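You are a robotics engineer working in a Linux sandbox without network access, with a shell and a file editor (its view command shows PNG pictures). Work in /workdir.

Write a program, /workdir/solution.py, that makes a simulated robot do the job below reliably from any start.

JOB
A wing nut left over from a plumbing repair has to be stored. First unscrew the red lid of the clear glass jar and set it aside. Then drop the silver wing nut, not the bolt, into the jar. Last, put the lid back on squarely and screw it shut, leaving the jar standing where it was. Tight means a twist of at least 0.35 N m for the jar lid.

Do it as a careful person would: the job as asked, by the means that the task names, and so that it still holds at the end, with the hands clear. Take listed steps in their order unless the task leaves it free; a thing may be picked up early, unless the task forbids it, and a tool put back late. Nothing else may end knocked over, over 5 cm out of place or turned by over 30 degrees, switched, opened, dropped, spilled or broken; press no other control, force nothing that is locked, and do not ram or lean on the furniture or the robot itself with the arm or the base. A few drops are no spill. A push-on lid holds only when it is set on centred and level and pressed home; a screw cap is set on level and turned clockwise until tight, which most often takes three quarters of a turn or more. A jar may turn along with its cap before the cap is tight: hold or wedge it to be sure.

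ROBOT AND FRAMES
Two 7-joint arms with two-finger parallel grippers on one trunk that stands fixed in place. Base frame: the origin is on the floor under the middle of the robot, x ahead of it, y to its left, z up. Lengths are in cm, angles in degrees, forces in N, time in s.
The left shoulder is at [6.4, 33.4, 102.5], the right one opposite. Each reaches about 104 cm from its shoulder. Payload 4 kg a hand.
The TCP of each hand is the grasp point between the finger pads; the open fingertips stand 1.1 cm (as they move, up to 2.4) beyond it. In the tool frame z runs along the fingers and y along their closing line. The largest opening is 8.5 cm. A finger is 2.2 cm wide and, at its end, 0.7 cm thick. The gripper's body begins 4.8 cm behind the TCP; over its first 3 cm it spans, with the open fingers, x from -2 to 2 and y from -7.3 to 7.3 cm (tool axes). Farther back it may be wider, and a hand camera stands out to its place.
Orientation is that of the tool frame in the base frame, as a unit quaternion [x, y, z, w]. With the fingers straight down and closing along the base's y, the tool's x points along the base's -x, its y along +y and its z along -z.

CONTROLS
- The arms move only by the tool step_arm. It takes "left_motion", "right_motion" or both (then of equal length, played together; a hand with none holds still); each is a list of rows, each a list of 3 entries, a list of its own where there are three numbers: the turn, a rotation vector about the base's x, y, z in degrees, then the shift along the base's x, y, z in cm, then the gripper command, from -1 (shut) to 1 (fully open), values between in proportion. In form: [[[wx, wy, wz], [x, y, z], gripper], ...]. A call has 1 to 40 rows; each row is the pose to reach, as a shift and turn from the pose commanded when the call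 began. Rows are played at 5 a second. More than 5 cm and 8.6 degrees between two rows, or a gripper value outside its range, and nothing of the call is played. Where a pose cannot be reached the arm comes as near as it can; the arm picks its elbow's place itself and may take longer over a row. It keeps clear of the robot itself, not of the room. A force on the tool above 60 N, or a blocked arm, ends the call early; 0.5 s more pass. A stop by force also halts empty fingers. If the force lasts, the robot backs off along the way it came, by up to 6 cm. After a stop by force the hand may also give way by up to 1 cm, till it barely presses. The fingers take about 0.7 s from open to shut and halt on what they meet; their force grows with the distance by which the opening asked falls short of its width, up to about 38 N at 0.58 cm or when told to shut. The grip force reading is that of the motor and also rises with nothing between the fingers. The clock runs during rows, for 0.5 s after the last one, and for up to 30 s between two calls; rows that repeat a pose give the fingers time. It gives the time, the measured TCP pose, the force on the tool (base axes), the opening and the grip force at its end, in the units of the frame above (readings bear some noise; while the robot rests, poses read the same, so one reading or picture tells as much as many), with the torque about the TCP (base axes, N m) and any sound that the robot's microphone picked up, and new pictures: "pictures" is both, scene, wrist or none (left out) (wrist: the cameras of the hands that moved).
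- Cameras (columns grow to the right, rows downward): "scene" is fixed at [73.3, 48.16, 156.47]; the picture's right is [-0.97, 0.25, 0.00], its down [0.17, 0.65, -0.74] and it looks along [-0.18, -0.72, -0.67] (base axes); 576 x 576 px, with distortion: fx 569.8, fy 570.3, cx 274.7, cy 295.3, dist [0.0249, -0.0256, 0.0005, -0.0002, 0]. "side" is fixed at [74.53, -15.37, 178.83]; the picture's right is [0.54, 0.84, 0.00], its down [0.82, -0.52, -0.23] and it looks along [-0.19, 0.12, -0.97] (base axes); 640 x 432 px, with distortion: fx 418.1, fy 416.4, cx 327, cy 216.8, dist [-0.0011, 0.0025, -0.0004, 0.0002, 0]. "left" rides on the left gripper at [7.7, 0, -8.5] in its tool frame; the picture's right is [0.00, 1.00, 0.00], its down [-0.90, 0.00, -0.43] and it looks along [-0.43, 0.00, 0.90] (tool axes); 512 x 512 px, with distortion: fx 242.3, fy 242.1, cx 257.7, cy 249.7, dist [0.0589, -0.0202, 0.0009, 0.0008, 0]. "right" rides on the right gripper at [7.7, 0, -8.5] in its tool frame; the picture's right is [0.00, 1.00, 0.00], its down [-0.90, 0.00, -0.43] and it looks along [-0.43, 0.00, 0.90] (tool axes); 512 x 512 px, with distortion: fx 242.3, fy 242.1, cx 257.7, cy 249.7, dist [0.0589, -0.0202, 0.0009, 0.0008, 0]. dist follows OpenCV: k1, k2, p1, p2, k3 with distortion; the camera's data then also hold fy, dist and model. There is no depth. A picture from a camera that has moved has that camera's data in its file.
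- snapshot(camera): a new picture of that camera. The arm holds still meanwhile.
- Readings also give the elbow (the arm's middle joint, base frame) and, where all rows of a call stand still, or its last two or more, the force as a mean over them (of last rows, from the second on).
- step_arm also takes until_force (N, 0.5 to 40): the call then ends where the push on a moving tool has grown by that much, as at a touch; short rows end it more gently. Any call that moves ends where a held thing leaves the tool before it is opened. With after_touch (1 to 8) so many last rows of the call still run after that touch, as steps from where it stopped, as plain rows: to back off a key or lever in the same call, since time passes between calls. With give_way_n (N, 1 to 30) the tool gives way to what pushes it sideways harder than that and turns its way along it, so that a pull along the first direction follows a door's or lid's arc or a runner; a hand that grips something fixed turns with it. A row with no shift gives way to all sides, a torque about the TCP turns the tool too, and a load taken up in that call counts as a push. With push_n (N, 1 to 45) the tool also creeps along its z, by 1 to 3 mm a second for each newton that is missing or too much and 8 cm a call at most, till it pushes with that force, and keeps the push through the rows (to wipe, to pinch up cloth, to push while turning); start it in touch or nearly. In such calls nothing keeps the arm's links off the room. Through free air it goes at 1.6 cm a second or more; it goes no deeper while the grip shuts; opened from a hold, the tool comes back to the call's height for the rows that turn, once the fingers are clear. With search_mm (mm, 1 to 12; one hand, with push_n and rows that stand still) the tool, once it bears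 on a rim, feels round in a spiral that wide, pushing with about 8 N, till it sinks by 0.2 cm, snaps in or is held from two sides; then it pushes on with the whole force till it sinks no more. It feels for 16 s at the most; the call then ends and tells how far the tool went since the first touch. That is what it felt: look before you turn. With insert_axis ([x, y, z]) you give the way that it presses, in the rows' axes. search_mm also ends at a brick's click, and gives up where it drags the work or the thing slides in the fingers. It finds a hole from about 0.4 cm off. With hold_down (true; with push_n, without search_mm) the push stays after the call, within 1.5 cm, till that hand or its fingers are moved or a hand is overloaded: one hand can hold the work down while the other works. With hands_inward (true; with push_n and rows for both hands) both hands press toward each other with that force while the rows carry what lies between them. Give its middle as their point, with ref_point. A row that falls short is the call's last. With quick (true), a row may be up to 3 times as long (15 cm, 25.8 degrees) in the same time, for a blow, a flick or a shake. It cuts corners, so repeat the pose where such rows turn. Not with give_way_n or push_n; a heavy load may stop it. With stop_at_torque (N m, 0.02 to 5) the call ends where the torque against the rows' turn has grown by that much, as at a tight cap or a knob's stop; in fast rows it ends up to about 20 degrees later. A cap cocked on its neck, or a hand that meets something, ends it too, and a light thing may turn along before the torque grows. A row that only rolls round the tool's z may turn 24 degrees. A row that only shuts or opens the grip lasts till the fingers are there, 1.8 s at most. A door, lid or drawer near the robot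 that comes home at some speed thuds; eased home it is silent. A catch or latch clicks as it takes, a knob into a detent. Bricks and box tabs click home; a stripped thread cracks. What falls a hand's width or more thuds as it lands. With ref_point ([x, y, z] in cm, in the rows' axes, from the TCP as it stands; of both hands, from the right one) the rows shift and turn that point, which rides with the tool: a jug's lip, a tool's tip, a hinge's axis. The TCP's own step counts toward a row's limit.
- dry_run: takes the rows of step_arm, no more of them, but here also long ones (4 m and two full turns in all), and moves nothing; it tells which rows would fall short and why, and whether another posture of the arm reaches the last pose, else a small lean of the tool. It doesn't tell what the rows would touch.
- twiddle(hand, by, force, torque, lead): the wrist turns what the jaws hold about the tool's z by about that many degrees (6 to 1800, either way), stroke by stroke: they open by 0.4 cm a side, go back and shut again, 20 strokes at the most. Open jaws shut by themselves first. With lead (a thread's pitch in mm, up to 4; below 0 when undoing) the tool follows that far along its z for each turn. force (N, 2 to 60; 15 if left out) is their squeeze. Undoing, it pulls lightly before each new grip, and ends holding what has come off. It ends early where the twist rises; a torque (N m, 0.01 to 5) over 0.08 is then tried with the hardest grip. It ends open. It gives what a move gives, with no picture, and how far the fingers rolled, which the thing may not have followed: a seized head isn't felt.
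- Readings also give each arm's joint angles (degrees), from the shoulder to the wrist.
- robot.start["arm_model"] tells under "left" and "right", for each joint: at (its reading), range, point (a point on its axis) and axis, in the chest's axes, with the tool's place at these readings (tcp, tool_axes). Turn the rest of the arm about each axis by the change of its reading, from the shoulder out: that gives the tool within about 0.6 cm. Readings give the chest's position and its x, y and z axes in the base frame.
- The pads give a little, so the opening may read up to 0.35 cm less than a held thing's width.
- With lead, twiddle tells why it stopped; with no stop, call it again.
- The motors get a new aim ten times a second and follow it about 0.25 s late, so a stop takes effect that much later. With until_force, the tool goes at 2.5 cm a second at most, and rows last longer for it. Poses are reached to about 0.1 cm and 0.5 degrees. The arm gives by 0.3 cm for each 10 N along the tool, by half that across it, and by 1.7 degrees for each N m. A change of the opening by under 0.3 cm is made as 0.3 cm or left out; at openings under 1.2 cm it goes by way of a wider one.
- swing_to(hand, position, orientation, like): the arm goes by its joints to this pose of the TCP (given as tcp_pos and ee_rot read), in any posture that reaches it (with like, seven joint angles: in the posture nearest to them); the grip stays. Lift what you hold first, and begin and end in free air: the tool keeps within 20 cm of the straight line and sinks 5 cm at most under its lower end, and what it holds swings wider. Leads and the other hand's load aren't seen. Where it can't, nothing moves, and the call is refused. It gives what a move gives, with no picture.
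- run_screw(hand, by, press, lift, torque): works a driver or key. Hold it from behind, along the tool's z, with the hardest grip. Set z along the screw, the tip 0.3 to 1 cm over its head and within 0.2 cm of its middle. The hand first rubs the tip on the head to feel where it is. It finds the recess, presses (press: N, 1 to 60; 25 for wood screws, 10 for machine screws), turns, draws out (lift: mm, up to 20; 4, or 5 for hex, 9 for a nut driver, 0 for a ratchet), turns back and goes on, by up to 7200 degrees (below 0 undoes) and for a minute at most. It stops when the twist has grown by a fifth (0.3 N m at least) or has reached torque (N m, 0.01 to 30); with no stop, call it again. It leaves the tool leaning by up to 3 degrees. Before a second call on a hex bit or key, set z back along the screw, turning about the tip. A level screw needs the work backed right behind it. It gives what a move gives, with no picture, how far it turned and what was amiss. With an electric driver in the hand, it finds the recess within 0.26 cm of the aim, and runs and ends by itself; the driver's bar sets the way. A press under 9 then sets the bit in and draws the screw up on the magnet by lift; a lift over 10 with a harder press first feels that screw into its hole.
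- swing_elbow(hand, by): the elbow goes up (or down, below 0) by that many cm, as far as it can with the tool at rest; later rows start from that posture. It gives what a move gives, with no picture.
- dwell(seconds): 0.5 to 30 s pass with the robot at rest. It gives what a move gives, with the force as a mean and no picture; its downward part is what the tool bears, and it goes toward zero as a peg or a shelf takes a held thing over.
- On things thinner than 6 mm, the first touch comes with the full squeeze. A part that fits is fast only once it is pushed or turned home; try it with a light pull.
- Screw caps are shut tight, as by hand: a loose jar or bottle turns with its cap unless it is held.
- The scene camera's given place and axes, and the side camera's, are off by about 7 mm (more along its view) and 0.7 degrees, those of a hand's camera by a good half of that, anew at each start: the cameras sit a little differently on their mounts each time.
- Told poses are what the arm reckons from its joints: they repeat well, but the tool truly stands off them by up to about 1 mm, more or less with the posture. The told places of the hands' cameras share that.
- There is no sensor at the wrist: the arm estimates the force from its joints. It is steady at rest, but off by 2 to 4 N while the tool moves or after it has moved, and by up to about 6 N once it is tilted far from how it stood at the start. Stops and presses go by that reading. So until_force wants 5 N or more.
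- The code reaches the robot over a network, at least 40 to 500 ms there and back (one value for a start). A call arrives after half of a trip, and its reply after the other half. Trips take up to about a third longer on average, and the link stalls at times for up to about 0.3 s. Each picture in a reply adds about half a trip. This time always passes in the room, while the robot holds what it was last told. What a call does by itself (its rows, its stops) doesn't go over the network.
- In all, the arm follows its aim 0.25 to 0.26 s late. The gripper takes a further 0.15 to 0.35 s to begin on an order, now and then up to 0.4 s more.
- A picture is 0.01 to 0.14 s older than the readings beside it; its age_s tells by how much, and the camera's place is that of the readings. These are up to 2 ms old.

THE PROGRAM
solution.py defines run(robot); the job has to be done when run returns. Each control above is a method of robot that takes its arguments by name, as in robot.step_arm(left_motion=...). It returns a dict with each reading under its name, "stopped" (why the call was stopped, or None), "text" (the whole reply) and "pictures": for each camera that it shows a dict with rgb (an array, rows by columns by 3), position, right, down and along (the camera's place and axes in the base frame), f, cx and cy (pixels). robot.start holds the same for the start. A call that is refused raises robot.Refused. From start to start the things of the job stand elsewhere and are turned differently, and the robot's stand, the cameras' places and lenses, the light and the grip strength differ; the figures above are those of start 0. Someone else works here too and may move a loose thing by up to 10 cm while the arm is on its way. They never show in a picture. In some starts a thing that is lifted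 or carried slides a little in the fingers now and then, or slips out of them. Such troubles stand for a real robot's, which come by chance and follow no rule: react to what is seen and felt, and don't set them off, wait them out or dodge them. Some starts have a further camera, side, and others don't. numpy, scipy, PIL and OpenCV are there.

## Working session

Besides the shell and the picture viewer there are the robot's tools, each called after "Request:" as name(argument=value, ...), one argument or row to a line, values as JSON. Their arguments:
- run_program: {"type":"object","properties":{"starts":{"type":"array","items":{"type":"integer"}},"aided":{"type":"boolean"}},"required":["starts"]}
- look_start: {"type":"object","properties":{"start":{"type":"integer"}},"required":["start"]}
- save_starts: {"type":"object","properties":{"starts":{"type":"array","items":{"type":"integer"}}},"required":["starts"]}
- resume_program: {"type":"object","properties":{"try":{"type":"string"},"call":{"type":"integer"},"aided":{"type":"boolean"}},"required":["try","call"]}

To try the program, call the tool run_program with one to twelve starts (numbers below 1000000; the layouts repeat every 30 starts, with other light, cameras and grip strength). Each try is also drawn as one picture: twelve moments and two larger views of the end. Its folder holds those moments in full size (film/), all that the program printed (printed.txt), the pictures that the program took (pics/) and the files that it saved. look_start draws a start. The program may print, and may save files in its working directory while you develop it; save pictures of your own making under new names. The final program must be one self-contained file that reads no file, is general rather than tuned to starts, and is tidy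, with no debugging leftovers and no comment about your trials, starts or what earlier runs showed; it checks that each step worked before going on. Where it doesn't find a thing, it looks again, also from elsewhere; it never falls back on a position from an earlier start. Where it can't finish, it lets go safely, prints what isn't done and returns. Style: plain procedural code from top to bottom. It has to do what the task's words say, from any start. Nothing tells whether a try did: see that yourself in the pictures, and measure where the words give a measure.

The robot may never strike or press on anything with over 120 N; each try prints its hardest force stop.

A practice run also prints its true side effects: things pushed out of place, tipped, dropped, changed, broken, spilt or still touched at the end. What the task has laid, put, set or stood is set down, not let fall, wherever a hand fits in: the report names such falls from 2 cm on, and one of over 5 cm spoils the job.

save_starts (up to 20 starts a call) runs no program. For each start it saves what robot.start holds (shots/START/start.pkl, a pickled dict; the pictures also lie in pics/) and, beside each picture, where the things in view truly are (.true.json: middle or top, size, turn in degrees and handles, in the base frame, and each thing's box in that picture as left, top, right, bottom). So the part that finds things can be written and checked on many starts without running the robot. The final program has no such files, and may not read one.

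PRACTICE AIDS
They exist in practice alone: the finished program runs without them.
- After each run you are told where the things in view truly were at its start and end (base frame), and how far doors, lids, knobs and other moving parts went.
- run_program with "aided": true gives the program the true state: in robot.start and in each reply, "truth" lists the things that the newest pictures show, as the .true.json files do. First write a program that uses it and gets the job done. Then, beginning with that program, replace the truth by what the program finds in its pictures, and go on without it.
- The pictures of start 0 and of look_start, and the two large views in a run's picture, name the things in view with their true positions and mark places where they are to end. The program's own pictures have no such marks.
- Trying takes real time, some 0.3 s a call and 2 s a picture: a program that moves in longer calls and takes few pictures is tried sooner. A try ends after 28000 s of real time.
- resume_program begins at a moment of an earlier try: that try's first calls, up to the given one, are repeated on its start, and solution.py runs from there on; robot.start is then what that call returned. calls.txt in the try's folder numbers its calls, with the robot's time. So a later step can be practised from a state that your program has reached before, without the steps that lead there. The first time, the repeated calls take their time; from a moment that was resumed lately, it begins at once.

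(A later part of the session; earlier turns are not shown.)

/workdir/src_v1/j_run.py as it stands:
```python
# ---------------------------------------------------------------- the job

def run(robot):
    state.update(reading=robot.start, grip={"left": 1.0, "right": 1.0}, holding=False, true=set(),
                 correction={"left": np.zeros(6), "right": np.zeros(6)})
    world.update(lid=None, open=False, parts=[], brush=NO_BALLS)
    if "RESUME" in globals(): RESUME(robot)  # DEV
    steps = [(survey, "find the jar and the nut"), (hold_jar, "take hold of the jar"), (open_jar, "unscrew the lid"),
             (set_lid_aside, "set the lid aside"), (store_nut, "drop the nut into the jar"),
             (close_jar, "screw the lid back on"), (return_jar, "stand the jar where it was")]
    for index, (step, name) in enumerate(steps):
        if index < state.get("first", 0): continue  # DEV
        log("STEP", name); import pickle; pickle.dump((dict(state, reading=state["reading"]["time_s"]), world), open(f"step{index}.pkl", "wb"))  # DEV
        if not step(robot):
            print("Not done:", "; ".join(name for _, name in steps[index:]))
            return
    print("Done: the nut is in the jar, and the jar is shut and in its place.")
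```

```bash
cd /workdir && cat src/f_move.py src/g_jar.py
```

```text
# ---------------------------------------------------------------- moving and looking

def pose(hand):
    reading = state["reading"]
    return np.array(reading[hand + "_tcp_pos"], float), Rotation.from_quat(reading[hand + "_ee_rot"])


def opening(hand):
    return state["reading"][hand + "_opening"]


def present_balls(hand):
    return arm_balls(hand, *pose(hand), opening(hand), elbow=state["reading"][hand + "_elbow"])


def look(robot, hand):
    arms = np.vstack([present_balls("left"), present_balls("right")])
    shot = robot.snapshot(camera=hand)
    if "truth" in shot: log("      truth", hand, [(t["name"][-3:], t["centre"], t.get("yaw"), t.get("tilt")) for t in shot["truth"] if t["name"] in ("glass jar", "jar lid", "wing nut")])  # DEV
    return dict(shot["pictures"][hand], camera=hand, arms=arms)


def wait(robot, seconds=0.5):
    state["reading"] = robot.dwell(seconds=seconds)


def still(hand, count):
    return [[[0, 0, 0], [0, 0, 0], state["grip"][hand]]] * count


def play(robot, hand, rows, **options):
    state["reading"] = robot.step_arm(**{hand + "_motion": rows}, **options)
    return state["reading"]["stopped"]


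def move(robot, hand, position, rotation=None, step=3.0, turn=8.0, **options):
    """Go straight to a pose; tells whether the hand got there without a stop."""
    start, start_rotation = pose(hand)
    shift = position - start
    spin = np.zeros(3) if rotation is None else (rotation * start_rotation.inv()).as_rotvec(degrees=True)
    count = int(np.clip(np.ceil(max(np.linalg.norm(shift) / step, np.linalg.norm(spin) / turn)), 1, 40))
    rows = [[(spin * part).tolist(), (shift * part).tolist(), state["grip"][hand]]
            for part in np.arange(1, count + 1) / count]
    stopped = play(robot, hand, rows, **options)
    r = state["reading"]; log("   move", hand, position, "miss", pose(hand)[0] - position, "F", r[hand + "_ft_force"], "Tz", r["left_torque"][2], r["right_torque"][2], "op", opening(hand), "J", np.round(r[hand + "_joint angles"]).astype(int), stopped or "", [l for l in r["text"].split("\n") if not l.startswith(("left", "right", "chest", "time", "truth"))] or "")  # DEV
    return not stopped and np.linalg.norm(pose(hand)[0] - position) < 0.8


def set_fingers(robot, hand, width):
    """Open or shut the fingers; gives the opening that they end at."""
    state["grip"][hand] = float(np.clip(2 * width / FULL_OPENING - 1, -1, 1))
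    play(robot, hand, still(hand, 2))
    log("   fingers", hand, width, opening(hand), state["reading"][hand + "_gripper_force"])  # DEV
    return opening(hand)


def swing(robot, hand, position, rotation, like):
    """Swing an arm into its working posture, farther out to its own side if need be."""
    for outward in (0, 6, 12):
        place = [position[0], position[1] + outward * np.sign(SHOULDER[hand][1]), position[2]]
        try:
            state["reading"] = robot.swing_to(hand=hand, position=[float(value) for value in place],
                                              orientation=rotation.as_quat().tolist(), like=like)
        except robot.Refused:
            continue
        log("   swing", hand, pose(hand)[0], np.round(state["reading"][hand + "_joint angles"]), state["reading"]["stopped"])  # DEV
        return True
    return False


def left_obstacles(but=None):
    return np.vstack([clutter(but), jar_balls(world["jar"]), present_balls("right")])


def plan_travel(position, rotation, load=NO_BALLS):
    """Least gap on the left hand's way to above a pose, and the two ends of that way: the lowest one that is clear."""
    start, obstacles, ways = pose("left"), left_obstacles(), []
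    lowest = max(start[0][2], position[2])
    for height in np.arange(lowest, max(world["table"] + 27, lowest + 1), 2.0):
        ends = [(np.r_[place[:2], height], turn) for place, turn in (start, (position, rotation))]
        ends = [(place, leaned(place, turn)) for place, turn in ends]
        steps = between(*ends, 4 + int(apart(start[0], position) / 2))
        gap = room(np.vstack([arm_balls("left", *step, opening("left"), load) for step in steps]), obstacles)
        if gap >= 2.5:
            return gap, ends
        ways.append((gap, ends))
    return max(ways, key=lambda way: round(way[0], 1))


def travel(robot, position, rotation, load=NO_BALLS):
    """Take the left hand up, across and down to a pose."""
    start = pose("left")
    if apart(start[0], position) < 1.0 and position[2] > start[0][2] - 0.3:
        move(robot, "left", position, leaned(position, start[1]))
        return move(robot, "left", position, rotation)
    gap, (rise, cross) = plan_travel(position, rotation, load)
    log("   travel gap", gap, "height", rise[0][2])  # DEV
    if rise[0][2] > start[0][2] + 0.3:
        move(robot, "left", *rise)
    if cross[0][2] > position[2] + 0.3 and not move(robot, "left", *cross):
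        return False
    return move(robot, "left", position, rotation)


def look_down_on(robot, place, height, turned=0):
    """Picture from the left camera straight above a place, with the TCP this high over the top and so far turned.

    Where there is no room for that, the picture is taken from where the hand is.
    """
    obstacles, outward = left_obstacles(), bearing(place - SHOULDER["left"])
    views = []
    for turn in range(-90, 91, 30):
        for tilt in range(15, 56, 10):
            for back, up in ((0, 0), (3, 0), (0, 6), (7, 6)):
                rotation = frame(outward + turn, tilt)
                position = place - rotation.apply(CAMERA_PLACE) - back * heading(outward)
                position[2] = world["table"] + height + up
                cost = abs(tilt - 22) / 40 + abs(turn - turned) / 90 + back / 4 + up / 6
                views.append((cost + lack(spare_reach("left", position, rotation), 1.5, 0), (position, rotation)))
    cost, view = cheapest(views, lambda *view: lack(room(arm_balls("left", *view), obstacles), 4, 0.5))
    if cost < 50 and plan_travel(*view)[0] > 0:
        travel(robot, *view)
    else: log("no view", place, cost)  # DEV
    return look(robot, "left")


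def at_rest(robot, measure):
    """Measure a place until two answers in a row agree; None if the thing isn't seen or keeps moving."""
    last = measure()
    for _ in range(10):
        if last is None:
            break
        wait(robot)
        now = measure()
        if now is not None and apart(now, last) < 0.1:
            return now
        last = now
    return None


def orbit(robot, hand, centre, turns):
    """Pictures of a point from the present pose swung round it by each of the turns."""
    position, rotation = pose(hand)
    pictures = []
    for turn in turns:
        place, swung = centre + turn.apply(position - centre), turn * rotation
        move(robot, hand, place, leaned(place, swung) if hand == "left" else swung)
        pictures.append(look(robot, hand))
    return pictures


# ---------------------------------------------------------------- finding things

def overviews():
    """Poses of the left hand from which its camera takes in all that the arms can reach in front."""
    views = [(56, 4, 112, -8, 38), (56, -2, 110, -22, 52), (50, 12, 108, -10, 18), (52, 16, 112, 10, 45)]
    return [(np.array(view[:3], float), frame(*view[3:])) for view in views]


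def note_top(pictures, lid):
    """Note where the jar under this lid stands, and the top that it stands on."""
    foot = lid - UP * CLOSED_HEIGHT
    world.update(jar=foot, table=foot[2])
    world["low"], world["high"] = find_top(pictures, foot)


def survey(robot):
    """Find the jar, the top that it stands on and what else lies there."""
    if not swing(robot, "left", *overviews()[0], like=[32, 16, 0, 74, 9, 55, -24]):
        return False
    for view in overviews():
        move(robot, "left", *view)
        first = look(robot, "left")
        lid = spot_lid(first)
        if lid is not None:
            break
    else:
        return False
    note_top([first], lid)
    position = np.array([world["low"][0] + 4, (world["high"][1] + lid[1]) / 2, lid[2] + 17])
    position[:2] = np.clip(position[:2], [46, -3], [68, 25])
    move(robot, "left", position, leaned(position, frame(-5, 30)))
    pictures = [first, look(robot, "left")]
    fit = fit_red(pictures, lid, (3, 3, 0.01)) or fit_red(pictures[:1], lid, (3, 3, 0.01))
    note_top(pictures, fit[0] if fit else lid)
    world["brush"] = np.vstack([find_brush(picture) for picture in pictures])
    for picture in pictures:
        note_parts(picture)
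    for place in search_places():
        if world["parts"] and world["parts"][0]["promise"] > 0.33:
            break
        note_parts(look_down_on(robot, place, 20))
    log("survey jar", world["jar"], "top", world["low"], world["high"], "parts", [(p["at"][:2].round(1), round(float(p["promise"]), 2)) for p in world["parts"]])  # DEV
    if not world["parts"]:
        return False
    world["nut"] = world["parts"][0]["at"]
    return True


def search_places():
    return [np.array([world["low"][0] + x, world["high"][1] - y, world["table"]]) for y in (11, 30, 46) for x in (8, 24)]


def find_jar(picture):
    """Foot of the jar, by its lid or, when it is open, by the red collar on its neck; None if it isn't seen."""
    if world["open"]:
        fit = fit_red([picture], spot_collar(picture), radius=COLLAR_RADIUS, height=0)
        return fit and fit[0] - UP * COLLAR_LEVEL
    for guess in (spot_lid(picture, world["table"] + CLOSED_HEIGHT), world["jar"] + UP * CLOSED_HEIGHT):
        fit = guess is not None and fit_red([picture], guess, (3, 0.02 if picture["camera"] in state["true"] else 1, 0.01))
        if fit:
            return np.r_[fit[0][:2], world["table"]]
    return None


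def see_jar(robot, hand):
    """Update the jar's place from a hand's camera; gives how far off it was, or infinity if it isn't seen at rest."""
    foot = at_rest(robot, lambda: find_jar(look(robot, hand)))
    log("see_jar", hand, foot, state.get("fit"))  # DEV
    if foot is None:
        return np.inf
    foot, world["jar"] = world["jar"], np.r_[foot[:2], world["table"]]
    return apart(foot, world["jar"])


def set_table(height):
    world["table"] = height
    world["jar"] = np.r_[world["jar"][:2], height]


# ---------------------------------------------------------------- holding and carrying the jar

def park_left(robot):
    position = np.array([min(world["low"][0], 48.0), 30.0, world["table"] + 26])
    return travel(robot, position, frame(0, 15))


def raise_right(robot):
    """Open the right hand and lift it off the jar."""
    set_fingers(robot, "right", FULL_OPENING)
    state["holding"] = False
    position = pose("right")[0]
    move(robot, "right", np.r_[position[:2], max(position[2], world["table"] + HOLD_HEIGHT + 12)], step=2.0)


def withdraw_right(robot):
    """Take the right hand well away from the jar."""
    park_left(robot)
    raise_right(robot)
    move(robot, "right", np.array([60.0, -28.0, world["table"] + 32]), frame(0, HOLD_TILT))


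def calibrate_right(robot, azimuth):
    """Find how the right camera sits on its mount, and the height of the top, by looking at the lid from three sides."""
    top = world["jar"] + UP * CLOSED_HEIGHT
    turns = [about(heading(azimuth), -28), about(heading(azimuth), 28), about(UP, -15 if azimuth > -25 else 15),
             Rotation.identity()]
    first = look(robot, "right")
    pictures = orbit(robot, "right", top, turns)
    before, after = find_jar(first), find_jar(pictures[-1])
    if before is None or after is None or apart(before, after) > 0.25:
        return False
    fit = fit_red(pictures, top, (3, 1.5, 0.01), calibrate="right")
    log("calibrate right", fit and fit[0], state["fit"])  # DEV
    if fit:
        state["true"].add("right")
        world["jar"] = fit[0] - UP * CLOSED_HEIGHT
        set_table(world["jar"][2])
    return bool(fit)


def close_on_jar(robot):
    """Shut the right hand, which stands open round the jar."""
    foot = find_jar(look(robot, "right"))
    log("close_on_jar", foot, pose("right")[0], state.get("fit"))  # DEV
    if foot is None or apart(foot, pose("right")[0]) > 1.5:
        return False
    world["jar"] = np.r_[foot[:2], world["table"]]
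    move(robot, "right", *hold_pose(world["jar"], world["side"]), step=0.5)
    state["holding"] = abs(set_fingers(robot, "right", 0) - 2 * JAR_RADIUS) < 0.55
    return state["holding"]


def seek_jar(robot):
    """Look for the jar with the left camera, from above its last place and then all over the top."""
    withdraw_right(robot)
    foot = find_jar(look_down_on(robot, world["jar"], 26))
    for view in overviews():
        if foot is None:
            travel(robot, *view)
            foot = find_jar(look(robot, "left"))
    log("seek_jar", foot)  # DEV
    if foot is not None:
        world["jar"] = np.r_[foot[:2], world["table"]]
    park_left(robot)


def take_jar(robot):
    """Lower the open right hand over the jar and grip it low on its wall."""
    for extra_height in (0, 0, 3, 6) * 2:
        raise_right(robot)
        side = min(range(-60, 61, 5), key=lambda side: hold_cost(world["jar"], side) + abs(side - world["side"]) / 40)
        log("take_jar side", side, hold_cost(world["jar"], side))  # DEV
        position, rotation = hold_pose(world["jar"], side)
        move(robot, "right", position + (12 + extra_height) * UP - 4 * heading(side), rotation)
        off = see_jar(robot, "right")
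        if np.isinf(off):
            seek_jar(robot)
        if off > 2 or not ("right" in state["true"] or calibrate_right(robot, side)):
            continue
        move(robot, "right", world["jar"] + UP * (HOLD_HEIGHT + 8), rotation)
        if see_jar(robot, "right") > 1.0:
            continue
        move(robot, "right", world["jar"] + UP * (HOLD_HEIGHT + 7), rotation)
        world["side"] = side
        if move(robot, "right", *hold_pose(world["jar"], side), step=0.5, until_force=9) and close_on_jar(robot):
            return True
    return False


def bring_jar(robot, goal, side):
    """Carry the jar low over the top to a place, stand it there and take a fresh hold of it."""
    for attempt in range(6):
        if not (state["holding"] or take_jar(robot)):
            return False
        if apart(world["jar"], goal) < 1.0 and (attempt or abs(side - world["side"]) < 5):
            return True
        cost, way = choose_way(world["jar"], world["side"], np.r_[goal[:2], world["table"]], side)
        log("bring_jar", goal, side, cost, way)  # DEV
        if way is None:
            return False
        via, via_side, lift = way
        height = pose("right")[0][2] + lift
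        for place, azimuth in ((pose("right")[0], world["side"]), (via, via_side), (goal, side)):
            if not move(robot, "right", np.r_[place[:2], height], frame(azimuth, HOLD_TILT), step=1.0, turn=4.0):
                break
        reached, rotation = pose("right")
        world.update(jar=np.r_[reached[:2], world["table"]], side=bearing(rotation.apply(UP)))
        move(robot, "right", world["jar"] + UP * (HOLD_HEIGHT - 0.5), step=0.3, until_force=6)
        set_fingers(robot, "right", FULL_OPENING)
        state["holding"] = False
        close_on_jar(robot)
    return False


def make_room(robot, target, keep_clear, lean=0):
    """Have the jar stand, held, where the left hand can work on it and get at a target."""
    if not (state["holding"] or take_jar(robot)):
        return False
    spot = choose_work_spot(world["jar"], world["side"], target, keep_clear, lean)
    log("work spot", spot, state["work_cost"])  # DEV
    return spot is not None and bring_jar(robot, *spot)


def hold_jar(robot):
    park_left(robot)
    ready = [62, -15, world["table"] + 32], frame(25, HOLD_TILT)
    if not (swing(robot, "right", *ready, like=[12, 14, 0, 130, 15, -42, -10]) and take_jar(robot)):
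        return False
    world["home"] = (world["jar"], world["side"])
    placed = make_room(robot, world["nut"], room_for_nut())
    world["work"] = (world["jar"], world["side"])
    return placed


def return_jar(robot):
    park_left(robot)
    if not bring_jar(robot, *world["home"]):
        return False
    raise_right(robot)
    move(robot, "right", pose("right")[0] + 8 * UP - 6 * heading(world["side"]))
    see_jar(robot, "right")
    return apart(world["jar"], world["home"][0]) < 2


def hover_over_jar(robot):
    position = world["jar"] + UP * (CLOSED_HEIGHT + 5.5)
    return travel(robot, position, leaned(position, frame(world["side"])))


# ---------------------------------------------------------------- picking low things up and laying them down

def tries_at(place):
    """Skews of the grips that have been tried on the thing lying at this place."""
    return [angle for at, angle in world["tries"] if apart(at, place) < 1.5]


def free_grip(middle, width, opened, long_way):
    """The best grip on a low thing with the jar out of the way; trims the margin round small parts if need be."""
    for _ in range(4):
        cost, grip = choose_pinch(middle, width, opened, clutter(middle), long_way)
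        if cost < 50:
            return grip
        for part in world["parts"]:
            part["balls"][:, 3] -= 0.6 * (apart(part["middle"], middle) < 9)
    return None


def reach_for(robot, middle, width, opened, long_way=None, lean=0):
    """Bring the open left hand over a low thing and give the grip to take it with.

    Where the jar or the right hand leaves no room, move those instead and give None.
    """
    tried, best = tries_at(middle), free_grip(middle, width, opened, long_way)
    cost, grip = choose_pinch(middle, width, opened, left_obstacles(middle), long_way, tried)
    log("reach_for", middle, long_way, cost, grip, tried)  # DEV
    if state.pop("force room", False): cost = 50  # DEV
    if cost < 50 and len(tried) < 3 and state["holding"]:
        world["tries"].append((middle, skew(grip[0], long_way)))
        set_fingers(robot, "left", opened)
        position, rotation = pinch_pose(middle, *grip, width)
        return grip if travel(robot, position + 4 * UP, leaned(position + 4 * UP, rotation)) else None
    world["tries"] = []
    if best is not None:
        park_left(robot)
        make_room(robot, middle, arm_balls("left", *pinch_pose(middle, *best, width), opened), lean)
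        hover_over_jar(robot)
        see_jar(robot, "left")
    return None


def pinch(robot, middle, grip, width):
    """Go down round a low thing, shut the fingers and lift; notes where its middle and its axis are in the hand."""
    position, rotation = pinch_pose(middle, *grip, width)
    move(robot, "left", position + 2.5 * UP, rotation)
    if move(robot, "left", position, step=0.4, until_force=6):
        set_fingers(robot, "left", 0)
    move(robot, "left", position + 3 * UP, step=1.0)
    state["taken at"] = (position, rotation)
    state["in hand"] = (rotation.inv().apply(middle - position), rotation.inv().apply(UP))


def put_down(robot, position, rotation, load=NO_BALLS):
    """Lower what the left hand holds at a pose until it touches, let go and rise."""
    travel(robot, position + 2.5 * UP, leaned(position + 2.5 * UP, rotation), load)
    move(robot, "left", position - 0.8 * UP, rotation, step=0.3, until_force=6)
    set_fingers(robot, "left", opening("left") + 2.6)
    move(robot, "left", position + 5 * UP, leaned(position + 5 * UP, rotation))
```

```bash
cd /workdir && cat src/h_lid.py src/i_nut.py src/j_run.py
```

```text
# ---------------------------------------------------------------- taking the lid off and putting it on

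def holds_lid():
    return abs(opening("left") - 2 * LID_RADIUS + 0.1) < 0.45 and state["grip"]["left"] < 0


def lid_load():
    return lid_balls(UP * (LID_GRIP + LID_HEIGHT))


def feel_lid(robot):
    """Height of the top of the lid on the jar, felt with the shut fingertips; None if they meet nothing."""
    set_fingers(robot, "left", FULL_OPENING)
    hover_over_jar(robot)
    set_fingers(robot, "left", 0)
    touch = world["jar"] + UP * (CLOSED_HEIGHT + fingertip(0))
    move(robot, "left", touch + 1.8 * UP, leaned(touch + 1.8 * UP, frame(world["side"])))
    free = move(robot, "left", touch - 1.5 * UP, step=0.2, until_force=6)
    position, rotation = pose("left")
    hover_over_jar(robot)
    set_fingers(robot, "left", FULL_OPENING)
    log("feel_lid", free, (position + rotation.apply([0, 0, fingertip(0)]))[2])  # DEV
    return None if free else (position + rotation.apply([0, 0, fingertip(0)]))[2]


def calibrate_left(robot):
    """Feel how high the lid stands, then find how the left camera sits on its mount by looking from three sides."""
    hover_over_jar(robot)
    height = None if np.isinf(see_jar(robot, "left")) else feel_lid(robot)
    if height is None:
        return False
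    set_table(height - CLOSED_HEIGHT)
    top = world["jar"] + UP * CLOSED_HEIGHT
    pictures = orbit(robot, "left", top, [about(UP, angle) for angle in (45, 0, -45)])
    fit = fit_red(pictures, top, calibrate="left")
    log("calibrate left", fit and fit[0], state["fit"])  # DEV
    if fit:
        state["true"].add("left")
        world["jar"] = np.r_[fit[0][:2], world["table"]]
    return bool(fit)


def grip_lid(robot, top, yaw):
    """Turn the open fingers to a yaw round the lid on the jar, and shut them."""
    set_fingers(robot, "left", 7.6)
    move(robot, "left", top + UP * LID_GRIP, frame(yaw), turn=8.0)
    set_fingers(robot, "left", 0)
    return holds_lid()


def unscrew(robot):
    """Turn the lid by quarter turns until it lifts off."""
    top, side = world["jar"] + UP * CLOSED_HEIGHT, world["side"]
    move(robot, "left", top + UP * (LID_GRIP + 2), frame(side - STROKE / 2))
    if not move(robot, "left", top + UP * LID_GRIP, step=0.4, until_force=8):
        return False
    for stroke in range(1, 15):
        if not grip_lid(robot, top, side - STROKE / 2):
            return False
        top = top + UP * THREAD_PITCH * STROKE / 360 * (stroke <= 5)
        move(robot, "left", top + UP * LID_GRIP, frame(side + STROKE / 2), turn=5.0 if stroke == 1 else 7.5)
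        if stroke >= 4:
            if move(robot, "left", top + UP * (LID_GRIP + 1.5), step=0.25, until_force=9) and holds_lid():
                world["open"], state["taken at"] = True, (top + UP * LID_GRIP, pose("left")[1])
                return True
            move(robot, "left", top + UP * LID_GRIP, step=0.5)
    return False


def open_jar(robot):
    return any(calibrate_left(robot) for _ in range(3)) and unscrew(robot)


def find_lid(picture):
    """Middle of the lid's upper face as it lies on the top, or None."""
    for guess in (spot_lid(picture, world["table"] + LID_HEIGHT), world["lid"]):
        fit = guess is not None and fit_red([picture], guess, height=LID_HEIGHT)
        if fit:
            return fit[0]
    return None


def see_lid(robot):
    """Update the lid's place; gives how far off it was, or infinity if it isn't seen at rest."""
    top = at_rest(robot, lambda: find_lid(look(robot, "left")))
    log("see_lid", top, state.get("fit"))  # DEV
    if top is None:
        return np.inf
    top, world["lid"] = world["lid"], top
    return apart(top, world["lid"])


def locate_lid(robot):
    """Look for the lid on the top, first where it was last."""
    for place in [world["jar"] if world["lid"] is None else world["lid"]] + search_places():
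        top = find_lid(look_down_on(robot, place, 20))
        log("locate_lid", place, top, state.get("fit"))  # DEV
        if top is not None:
            world["lid"] = top
            return True
    return False


def set_lid_aside(robot):
    """Lay the lid on a free spot; should it fall back on the jar on the way, take it off again."""
    for _ in range(3):
        cost, choice = choose_lid_spot(world["jar"], left_obstacles(), free_spots(LID_HEIGHT + 1, LID_RADIUS))
        log("lid spot", cost, choice)  # DEV
        if choice is None:
            return False
        spot, yaw = choice
        put_down(robot, spot + UP * (LID_HEIGHT + LID_GRIP), frame(yaw), lid_load())
        world["lid"] = spot + UP * LID_HEIGHT
        if not np.isinf(see_lid(robot)):
            return True
        if feel_lid(robot) is None:
            return locate_lid(robot)
        world["lid"] = None
        if not unscrew(robot):
            return False
    return False


def take_lid(robot):
    """Pick the lid up from the top."""
    for _ in range(8):
        set_fingers(robot, "left", FULL_OPENING)
        if not locate_lid(robot):
            return False
        grip = reach_for(robot, world["lid"], 2 * LID_RADIUS, FULL_OPENING)
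        if grip is not None and see_lid(robot) < 1.0:
            pinch(robot, world["lid"], grip, 2 * LID_RADIUS)
            if holds_lid():
                world["lid"] = None
                return True
    return False


def held_lid(robot):
    """Middle of the held lid's upper face and its axis, in the tool's frame; None if it isn't seen there."""
    position, rotation = pose("left")
    top, axis = state["in hand"]
    fit = fit_red([look(robot, "left")], position + rotation.apply(top), (0.5, 0.5, 6.0), rotation.apply(axis),
                  height=LID_HEIGHT)
    log("held_lid", fit, state["fit"])  # DEV
    return fit and (rotation.inv().apply(fit[0] - position), rotation.inv().apply(fit[1]))


def lid_over(top, yaw):
    """The left hand's pose that has the held lid level, with the middle of its upper face at top."""
    offset, axis = state["in hand"]
    rotation = frame(yaw)
    rotation = Rotation.align_vectors([UP], [rotation.apply(axis)])[0] * rotation
    return top - rotation.apply(offset), rotation


def choose_lid_yaw(top):
    """The hand's azimuth from which the held lid is best set on the jar."""
    def cost(yaw):
        position, rotation = lid_over(top, yaw)
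        gap = room(arm_balls("left", position, rotation), present_balls("right"))
        spare = spare_reach("left", position + 2 * UP, rotation)
        return lack(spare, 0.5, -2) + lack(gap, 0.5, -2) + abs(yaw - world["side"] - STROKE / 2) / 90

    return min(range(-90, 91, 15), key=cost)


def put_lid_on(robot):
    """Set the held lid level on the neck, feeling for its seat if it lands on the rim."""
    top = world["jar"] + UP * CLOSED_HEIGHT
    yaw = choose_lid_yaw(top)
    position, rotation = lid_over(top + 3 * UP, yaw)
    travel(robot, position, leaned(position, rotation), lid_load())
    if not holds_lid():
        return
    state["in hand"] = held_lid(robot) or state["in hand"]
    move(robot, "left", *lid_over(top + 1.8 * UP, yaw))
    position, rotation = lid_over(top + THREAD_PITCH * UP, yaw)
    move(robot, "left", position - 0.5 * UP, rotation, step=0.15, until_force=6)
    log("lid contact", yaw, pose("left")[0] - position)  # DEV
    if pose("left")[0][2] > position[2] + 0.3:
        play(robot, "left", still("left", 10), push_n=6, search_mm=4, insert_axis=[0, 0, -1])
        log("lid search", pose("left")[0] - position, state["reading"]["stopped"])  # DEV


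def lid_stands_under(robot, excess):
    """Let go and feel whether the lid lies on the jar no more than this much higher than when it was shut."""
    height = feel_lid(robot)
    return height is not None and height < world["table"] + CLOSED_HEIGHT + excess


def twist():
    return state["reading"]["left_torque"][2]


def screw_shut(robot):
    """Turn the lid clockwise by quarter turns, and by small steps once it resists.

    Single readings of the twist are noisy, so it ends only when several have added up to well over tight.
    """
    top, side = world["jar"] + UP * (CLOSED_HEIGHT + THREAD_PITCH), world["side"]
    end, idle, surplus = frame(side - STROKE / 2), [twist()], 0.0
    move(robot, "left", top + UP * (LID_GRIP + 1), frame(side + STROKE / 2))
    for stroke in range(8):
        if not grip_lid(robot, top - UP * THREAD_PITCH * min(stroke * STROKE / 360, 1), side + STROKE / 2):
            return False
        if move(robot, "left", pose("left")[0], end, turn=5.0, push_n=5, stop_at_torque=0.4) and stroke < 2:
            idle.append(twist())
        log("stroke", stroke, "left over", np.degrees((pose("left")[1] * end.inv()).magnitude()), twist(), idle)  # DEV
        for _ in range(int(np.degrees((pose("left")[1] * end.inv()).magnitude()) / 3)):
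            move(robot, "left", pose("left")[0], about(UP, -3) * pose("left")[1])
            surplus = max(surplus + twist() - np.mean(idle) - TIGHT, 0.0)
            log("twist", twist() - np.mean(idle), state["reading"]["right_torque"][2])  # DEV
            if surplus > 1.1:
                return True
    return False


def close_jar(robot):
    if apart(world["jar"], world["work"][0]) > 1.0:
        park_left(robot)
        if not bring_jar(robot, *world["work"]):
            return False
    hover_over_jar(robot)
    see_jar(robot, "left")
    for _ in range(4):
        if not take_lid(robot):
            return False
        put_lid_on(robot)
        if lid_stands_under(robot, 0.55) and screw_shut(robot) and lid_stands_under(robot, 0.2):
            world["open"] = False
            return True
        if feel_lid(robot) is not None and not (unscrew(robot) and set_lid_aside(robot)):
            return False
    return False


# ---------------------------------------------------------------- the nut

def holds_nut():
    return 0.5 < opening("left") < 2.2 and state["grip"]["left"] < -0.9


def spot_nut(picture):
    """Middle and long way of the nut if this picture shows it closely enough to tell it from the bolt, or None."""
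    note_parts(picture)
    camera = mount(picture)[0]
    for place in [world["nut"]] + [part["at"] for part in world["parts"]]:
        hub = find_hub(picture, place) if apart(place, camera) < 18 and edge_distance(place) > 0 else None
        if hub is not None:
            world["others"] = [part["middle"] for part in world["parts"] if apart(part["middle"], hub) > 3]
            return hub, wing_direction(picture, hub)
    for part in unknown_parts():
        nut = find_fallen_nut(picture, part["middle"]) if apart(part["middle"], camera) < 18 else None
        if nut is not None and part["promise"] > 0.22:
            return nut
    return None


def unknown_parts():
    """The small parts, except those that lay there already when the nut was seen elsewhere."""
    return [part for part in world["parts"] if all(apart(part["middle"], other) > 1.5 for other in world["others"])]


def find_nut(robot):
    """Look from straight above at the likely places in turn; gives the bearing of the nut's long way, or None."""
    for turned in (0, 60, -60):
        visited = []
        for _ in range(14):
            places = [world["nut"]] + [part["middle"] for part in unknown_parts()] + search_places()
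            places = [place for place in places if all(apart(place, old) > 2 for old in visited)]
            if not places:
                break
            visited.append(places[0])
            nut = spot_nut(look_down_on(robot, places[0], 11, turned))
            log("find_nut", places[0], nut, state.get("hub"), state.get("fallen", ())[:3], [(p["middle"][:2].round(), round(float(p["promise"]), 2)) for p in world["parts"]])  # DEV
            if state.get("force hidden") and state["holding"] and not turned: nut = None  # DEV
            if nut is not None:
                world["nut"] = nut[0]
                if any(apart(nut[0], place) <= 2 for place in visited):
                    return nut[1]
        if state["holding"]:
            state.pop("force hidden", None)  # DEV
            withdraw_right(robot)
    return None


def take_nut(robot, long_way):
    """Pinch the nut across its long way, unless it is gone when the hand gets there; tells whether the hand has it."""
    nut = world["nut"]
    grip = reach_for(robot, nut, HUB_WIDTH, NUT_OPENING, long_way, lean=25)
    if grip is None:
        return False
    note_parts(look(robot, "left"))
    rest = [part for part in world["parts"] if apart(part["middle"], nut) > 1.8]
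    log("hover", len(rest) < len(world["parts"]))  # DEV
    if len(rest) == len(world["parts"]) and len(tries_at(nut)) == 1:
        return False
    pinch(robot, nut, grip, HUB_WIDTH)
    log("pinched", opening("left"))  # DEV
    if holds_nut():
        world["parts"] = rest
    return holds_nut()


def carry_to_jar(robot):
    """Keep the nut low over the top until it is beside the jar and well in from the edges, so that it can't fall far."""
    start, obstacles = pose("left"), left_obstacles()
    level = np.r_[world["jar"][:2], start[0][2]]
    places = [level + radius * heading(angle) for radius in (8, 11, 14) for angle in range(0, 360, 15)]
    options = []
    for place in [start[0]] + places:
        cost = lack(edge_distance(place), 15, 0) + apart(place, level) / 20 + apart(place, start[0]) / 40
        for rotation in (leaned(place, start[1]), leaned(place, frame(world["side"]))):
            options.append((cost + lack(spare_reach("left", place, rotation), 1, 0), (place, rotation)))

    def crowding(*end):
        way = np.vstack([arm_balls("left", *step, HUB_WIDTH) for step in between(start, end, 15)[1:]])
        return lack(room(way, obstacles), 1.5, 0.3)

    cost, end = cheapest(options, crowding)
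    log("carry_to_jar", cost, start[0], end and end[0], edge_distance(start[0]), end and edge_distance(end[0]), world["jar"])  # DEV
    if cost < 50:
        move(robot, "left", *end)


def drop_nut(robot):
    """Dip the nut into the jar's neck and let it go, or lay it back if it meets the rim; tells whether it was let go."""
    position, rotation = dip_pose(world["jar"], world["side"], state["in hand"][0][0])
    carry_to_jar(robot)
    if holds_nut() and travel(robot, position + 3.5 * UP, rotation) and holds_nut():
        move(robot, "left", position, rotation, step=0.4, until_force=6)
    log("over the jar", opening("left"), pose("left")[0] - position)  # DEV
    inside = holds_nut() and np.linalg.norm(pose("left")[0] - position) < 0.8
    if inside:
        set_fingers(robot, "left", opening("left") + 0.8)
        wait(robot)
    elif holds_nut():
        put_down(robot, *state["taken at"])
    hover_over_jar(robot)
    return inside


def jar_bottom(robot):
    """Fine detail on the jar's bottom, seen down through its neck."""
    set_fingers(robot, "left", FULL_OPENING)
    picture = look_down_on(robot, world["jar"], 15)
    offsets = level_grid((-5, -5), (5, 5), HUB_HEIGHT, 0.15)
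    image, seen = from_above(picture, world["jar"] + offsets)
    inside = seen & (np.linalg.norm(offsets[..., :2], axis=-1) < 3.0) & ~grow(red_mask(image), 4)
    return fine_detail(np.log(image.astype(np.float32) + 8), inside)


def store_nut(robot):
    """Fetch the nut and drop it in. It is in once something new shows on the jar's bottom, or else once it has been
    let go inside the neck and is nowhere to be found on the top."""
    dropped = False
    for _ in range(10):
        empty = jar_bottom(robot)
        long_way = find_nut(robot)
        if long_way is None:
            return dropped
        if take_nut(robot, long_way):
            dropped = drop_nut(robot)
            change = (jar_bottom(robot) - empty).max()
            log("nut_in_jar", float(change), float(empty.max()))  # DEV
            if state.pop("force unseen", False): change = 0  # DEV
            if change > 0.07:
                return True
    return False


# ---------------------------------------------------------------- the job

def let_go(robot):
    """Put back what the left hand holds, stand the jar in its place if possible, and take both hands away."""
    if "taken at" in state and (holds_lid() or holds_nut()):
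        put_down(robot, *state["taken at"], lid_load())
    set_fingers(robot, "left", FULL_OPENING)
    if "home" in world and not return_jar(robot):
        raise_right(robot)


def attempt(step, robot):
    try:
        return step(robot)
    except robot.Refused as refusal:
        print("The robot refused a move:", refusal)
        return False


def run(robot):
    state.update(reading=robot.start, grip={"left": 1.0, "right": 1.0}, holding=False, true=set(),
                 correction={"left": np.zeros(6), "right": np.zeros(6)})
    world.update(lid=None, open=False, side=HOLD_SIDE, brush=NO_BALLS, parts=[], others=[], tries=[])
    if "RESUME" in globals(): RESUME(robot)  # DEV
    steps = [(survey, "find the jar and the nut"), (hold_jar, "take hold of the jar"), (open_jar, "unscrew the lid"),
             (set_lid_aside, "set the lid aside"), (store_nut, "drop the nut into the jar"),
             (close_jar, "screw the lid back on"), (return_jar, "stand the jar where it was")]
    for index, (step, name) in enumerate(steps):
        if index < state.get("first", 0): continue  # DEV
        log("STEP", name); import pickle; pickle.dump((dict(state, reading=state["reading"]["time_s"]), world), open(f"step{index}.pkl", "wb"))  # DEV
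        if "HOOK" in globals(): HOOK(robot, index)  # DEV
        if not attempt(step, robot):
            print("Not done:", "; ".join(name for _, name in steps[index:]))
            attempt(let_go, robot)
            return
    print("Done: the nut is in the jar, and the jar is shut and in its place.")
```

```bash
cd /workdir && ls runs | tail -30 && ls dev && cat dev/sum.sh dev/brief.sh dev/ed.py dev/resume.py dev/m_force.py dev/m_unseen.py && grep -h "held_lid" runs/03[01]*/log.txt | cut -c1-260
```

```text
027_start78
027_start79
027_start96
028_start30
028_start31
028_start32
028_start33
028_start34
028_start35
028_start43
028_start44
028_start45
028_start46
028_start49
028_start79
029_start37
029_start48
030_start37
031_start105
031_start108
031_start109
031_start90
031_start91
031_start92
031_start93
031_start94
031_start95
031_start97
031_start98
031_start99
brief.sh
build.sh
cam.py
drops.py
ed.py
lib.py
m.png
m1.png
m2.png
m3.png
m4.png
m5.png
m6.png
m_collect.py
m_drop.py
m_force.py
m_unseen.py
mont.py
off.py
pics.py
resume.py
show.sh
sum.sh
t1.py
t10.py
t11.py
t12.py
t13.py
t14.py
t15.py
t2.py
t3.py
t4.py
t5.py
t6.py
t7.py
t8.py
t9.py
x_break.py
x_slip.py
#!/bin/bash
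# one short block per run
cd /workdir
for d in runs/$1_*; do r=${d#runs/}; echo "== $r $(tail -1 $d/printed.txt | cut -c1-40)"
W=300 dev/brief.sh $r | awk '
/STEP/||/carry_to_jar 0/||/carry_to_jar 1\./||/stroke [012] left over 0/||/take_jar side/||/calibrate/&&!/None/||/survey/||/lid spot/||/bring_jar/||/held_lid \(/||/locate_lid.*\] \[.*\] \[/&&!/None/{next}
/see_jar|close_on_jar|see_lid/{if($0~/None/)o=o" | "$1" "$2" "$3" None"; next}
/find_nut/{o=o ($0~/\] None/?" f-":" f+"); next}
/reach_for/{o=o" R"; next}
/hover/{if($3=="False")o=o" MOVED"; next}
/pinched/{o=o" p"$3; next}
/over the jar/{if($5<0.5)o=o" LOST"; next}
/nut_in_jar/{o=o" in"$3; next}
/feel_lid/{o=o" feel"$4; next}
/work spot/{o=o" W"$NF; next}
/stroke/{o=o" s"$3":"int($6); next}
/twist/{n=split($0,a," "); o=o" tw"a[n]; next}
/lid contact/{gsub(/lid contact/,"C"); $1=""; o=o $0; next}
/lid search/{sub(/stopped.*/,""); gsub(/lid search/,"S"); $1=""; o=o $0; next}
{o=o" | "substr($0,1,60)}
END{print o}'
grep -h "stopped\|fell short\|short" $d/log.txt | grep " move " | grep -v -e "as much as was asked" -e "push on" -e "touch" -e "torque" | cut -c1-400 | sed -E 's/ +/ /g; s/F \[.*J/J/' | cut -c1-190 | head -${N:-3}
done
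python3 - $1 <<'P'
import sys,glob,pickle,numpy as np
B=[(71.8,9),(72.4,9),(80,.6),(59.7,24),(75,17.4),(83.1,9),(87.9,19),(85.7,9),(80.1,9),(81.8,14),(80,13.8),(80,1.8),(77.8,24),(80,.9),(90,14),(80.9,9),(92.5,14),(80,5.1),(93.8,14),(80,-.1)]
out=[]
for d in sorted(glob.glob(f'/workdir/runs/{sys.argv[1]}_*')):
    i=int(d.split('start')[1])%30
    if i>=20: continue
    for st in (1,6):
        try: s,w=pickle.load(open(f'{d}/step{st}.pkl','rb'))
        except Exception: continue
        b=np.vstack([p['balls'] for p in w['parts']]+[np.zeros((1,4))])
        gap=max(np.hypot(b[:,0]-B[i][0],b[:,1]-B[i][1]-dy).min() for dy in(-2,0,2))
        if gap>1.2: print('BOLT NOT KNOWN',d,st,round(gap,1))
    out.append(len(w['parts']))
print('parts at the end',out)
P
#!/bin/bash
# brief.sh RUNDIR [from [to]]
W=400 /workdir/dev/show.sh "$@" | grep -v -e fingers -e ' move ' -e truth -e travel -e swing -e '^ ' | sed -E 's/\(\[[-0-9., ]*\]\), (\[\([0-9]+)/\1/; s/([0-9]\.[0-9]{2})[0-9]+/\1/g' | awk '/twist/{t=t" "$3"/"$4; next} {if(t){print "   twist"t; t=""} print}' | cut -c1-${W:-200}
def edit(p, *pairs):
    s=open(p).read()
    for a,b in pairs:
        assert s.count(a)==1,(p,a,s.count(a))
        s=s.replace(a,b)
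    open(p,'w').write(s)
def span(p,a,b,new):
    s=open(p).read(); i=s.index(a); j=s.index(b,i) if b else len(s)
    open(p,'w').write(s[:i]+new+s[j:])
# usage: resume.py RUN STEP [extra.py]   builds solution.py so that it goes on from that step of that run
import sys, pickle, base64, glob, os, numpy as np
run, step = sys.argv[1], int(sys.argv[2])
raw = open(f'/workdir/runs/{run}/step{step}.pkl', 'rb').read()
st, w = pickle.loads(raw)
calls = [l.split() for l in open(f'/workdir/runs/{run}/calls.txt') if l[0].isdigit()]
t = st['reading']
n = min(calls, key=lambda c: abs(float(c[1]) - t))
src = ''.join(open(f).read() for f in sorted(glob.glob('/workdir/src/*.py')))
src += f'''

def RESUME(robot):
    import pickle, base64
    st, w = pickle.loads(base64.b64decode("{base64.b64encode(raw).decode()}"))
    state.update(st, reading=robot.start, first={step}); world.update(w)
    if "left_tcp_pos" not in robot.start: wait(robot)
    if "EXTRA" in globals(): EXTRA(robot)
'''
if len(sys.argv) > 3: src += '\n' + open(sys.argv[3]).read()
open('/workdir/solution.py', 'w').write(src)
compile(src, 's', 'exec')
print('time', t, 'call', n)


def HOOK(robot, index):
    global choose_work_spot
    rng = np.random.default_rng(int(abs(robot.start["left_tcp_pos"][0]) * 100))
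    if index == 1:
        while True:
            p = world["jar"] + rng.uniform(7, 10) * heading(rng.uniform(0, 360))
            if edge_distance(p) > 4: break
        log("fake jar", p - world["jar"]); world["jar"] = p
    if index == 4:
        state["force room"] = True
        plain = choose_work_spot
        def choose_work_spot(foot, azimuth, target, keep_clear, lean):
            return plain(foot, azimuth, target, np.vstack([keep_clear, [[*(foot + UP * 4), 1.5]]]), lean) or plain(foot, azimuth, target, keep_clear, lean)


def HOOK(robot, index):
    if index == 4: state["force unseen"] = True
212.6 held_lid (array([65.1238626 ,  1.03397084, 93.3675034 ]), array([-0.02139808, -0.02365239,  0.99949121])) (array([ 0.09,  0.02,  0.21,  1.51, -0.84,  0.02]), [(38, 38)])
236.9 held_lid (array([66.74316174,  4.75547743, 93.08326853]), array([0.0122119 , 0.00905246, 0.99988445])) (array([ 0.02, -0.03, -0.05, -0.53,  0.96, -0.  ]), [(38, 38)])
236.0 held_lid (array([64.68646418,  0.63692585, 93.8283709 ]), array([4.95668696e-06, 1.89570070e-02, 9.99820300e-01])) (array([-0.14,  0.14,  0.68, -0.95,  0.21,  0.05]), [(38, 38)])
233.9 held_lid (array([65.37637396,  0.18619898, 93.11667144]), array([ 0.00321424, -0.01545314,  0.99987543])) (array([ 0.02, -0.  , -0.01,  1.08,  0.3 ,  0.01]), [(61, 64)])
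214.7 held_lid (array([64.65359033, 10.78232974, 93.15612285]), array([ 0.00106508, -0.00875116,  0.99996114])) (array([-0.06, -0.11, -0.05,  0.39, -0.24,  0.  ]), [(63, 66)])
218.9 held_lid (array([67.23051919,  3.50956808, 93.35288988]), array([0.00302317, 0.00188891, 0.99999365])) (array([ 0.17,  0.06,  0.08,  0.14, -0.04,  0.03]), [(61, 65)])
234.4 held_lid (array([59.14674777, -7.51481983, 93.06849379]), array([0.005413  , 0.0198176 , 0.99978896])) (array([-0.02,  0.03,  0.02, -1.03,  0.35,  0.  ]), [(37, 37)])
269.1 held_lid (array([61.58824315,  5.92145734, 93.01711643]), array([0.01526688, 0.03063649, 0.99941399])) (array([-0.08,  0.18, -0.05, -1.7 ,  0.78,  0.01]), [(39, 39)])
233.9 held_lid (array([63.59944377, -2.28152382, 92.89782092]), array([-0.00302758,  0.03379155,  0.99942432])) (array([ 0.03, -0.05, -0.23, -1.38,  0.01, -0.02]), [(38, 38)])
220.2 held_lid (array([64.98443131, 11.36236688, 93.05688689]), array([0.01055936, 0.00144319, 0.99994321])) (array([-0.06,  0.02, -0.03,  0.34,  0.75, -0.01]), [(60, 65)])
315.0 held_lid (array([69.98495644, 12.27208777, 93.36022867]), array([-0.00800693,  0.11825882,  0.99295052])) (array([ 0.37,  0.53,  0.34, -6.48, -0.52,  0.07]), [(48, 60)])
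203.8 held_lid (array([64.20390977, -1.04306639, 93.09597247]), array([-0.00242482,  0.0266639 ,  0.99964151])) (array([-0.01,  0.15,  0.01, -1.27, -0.12,  0.01]), [(40, 40)])
```

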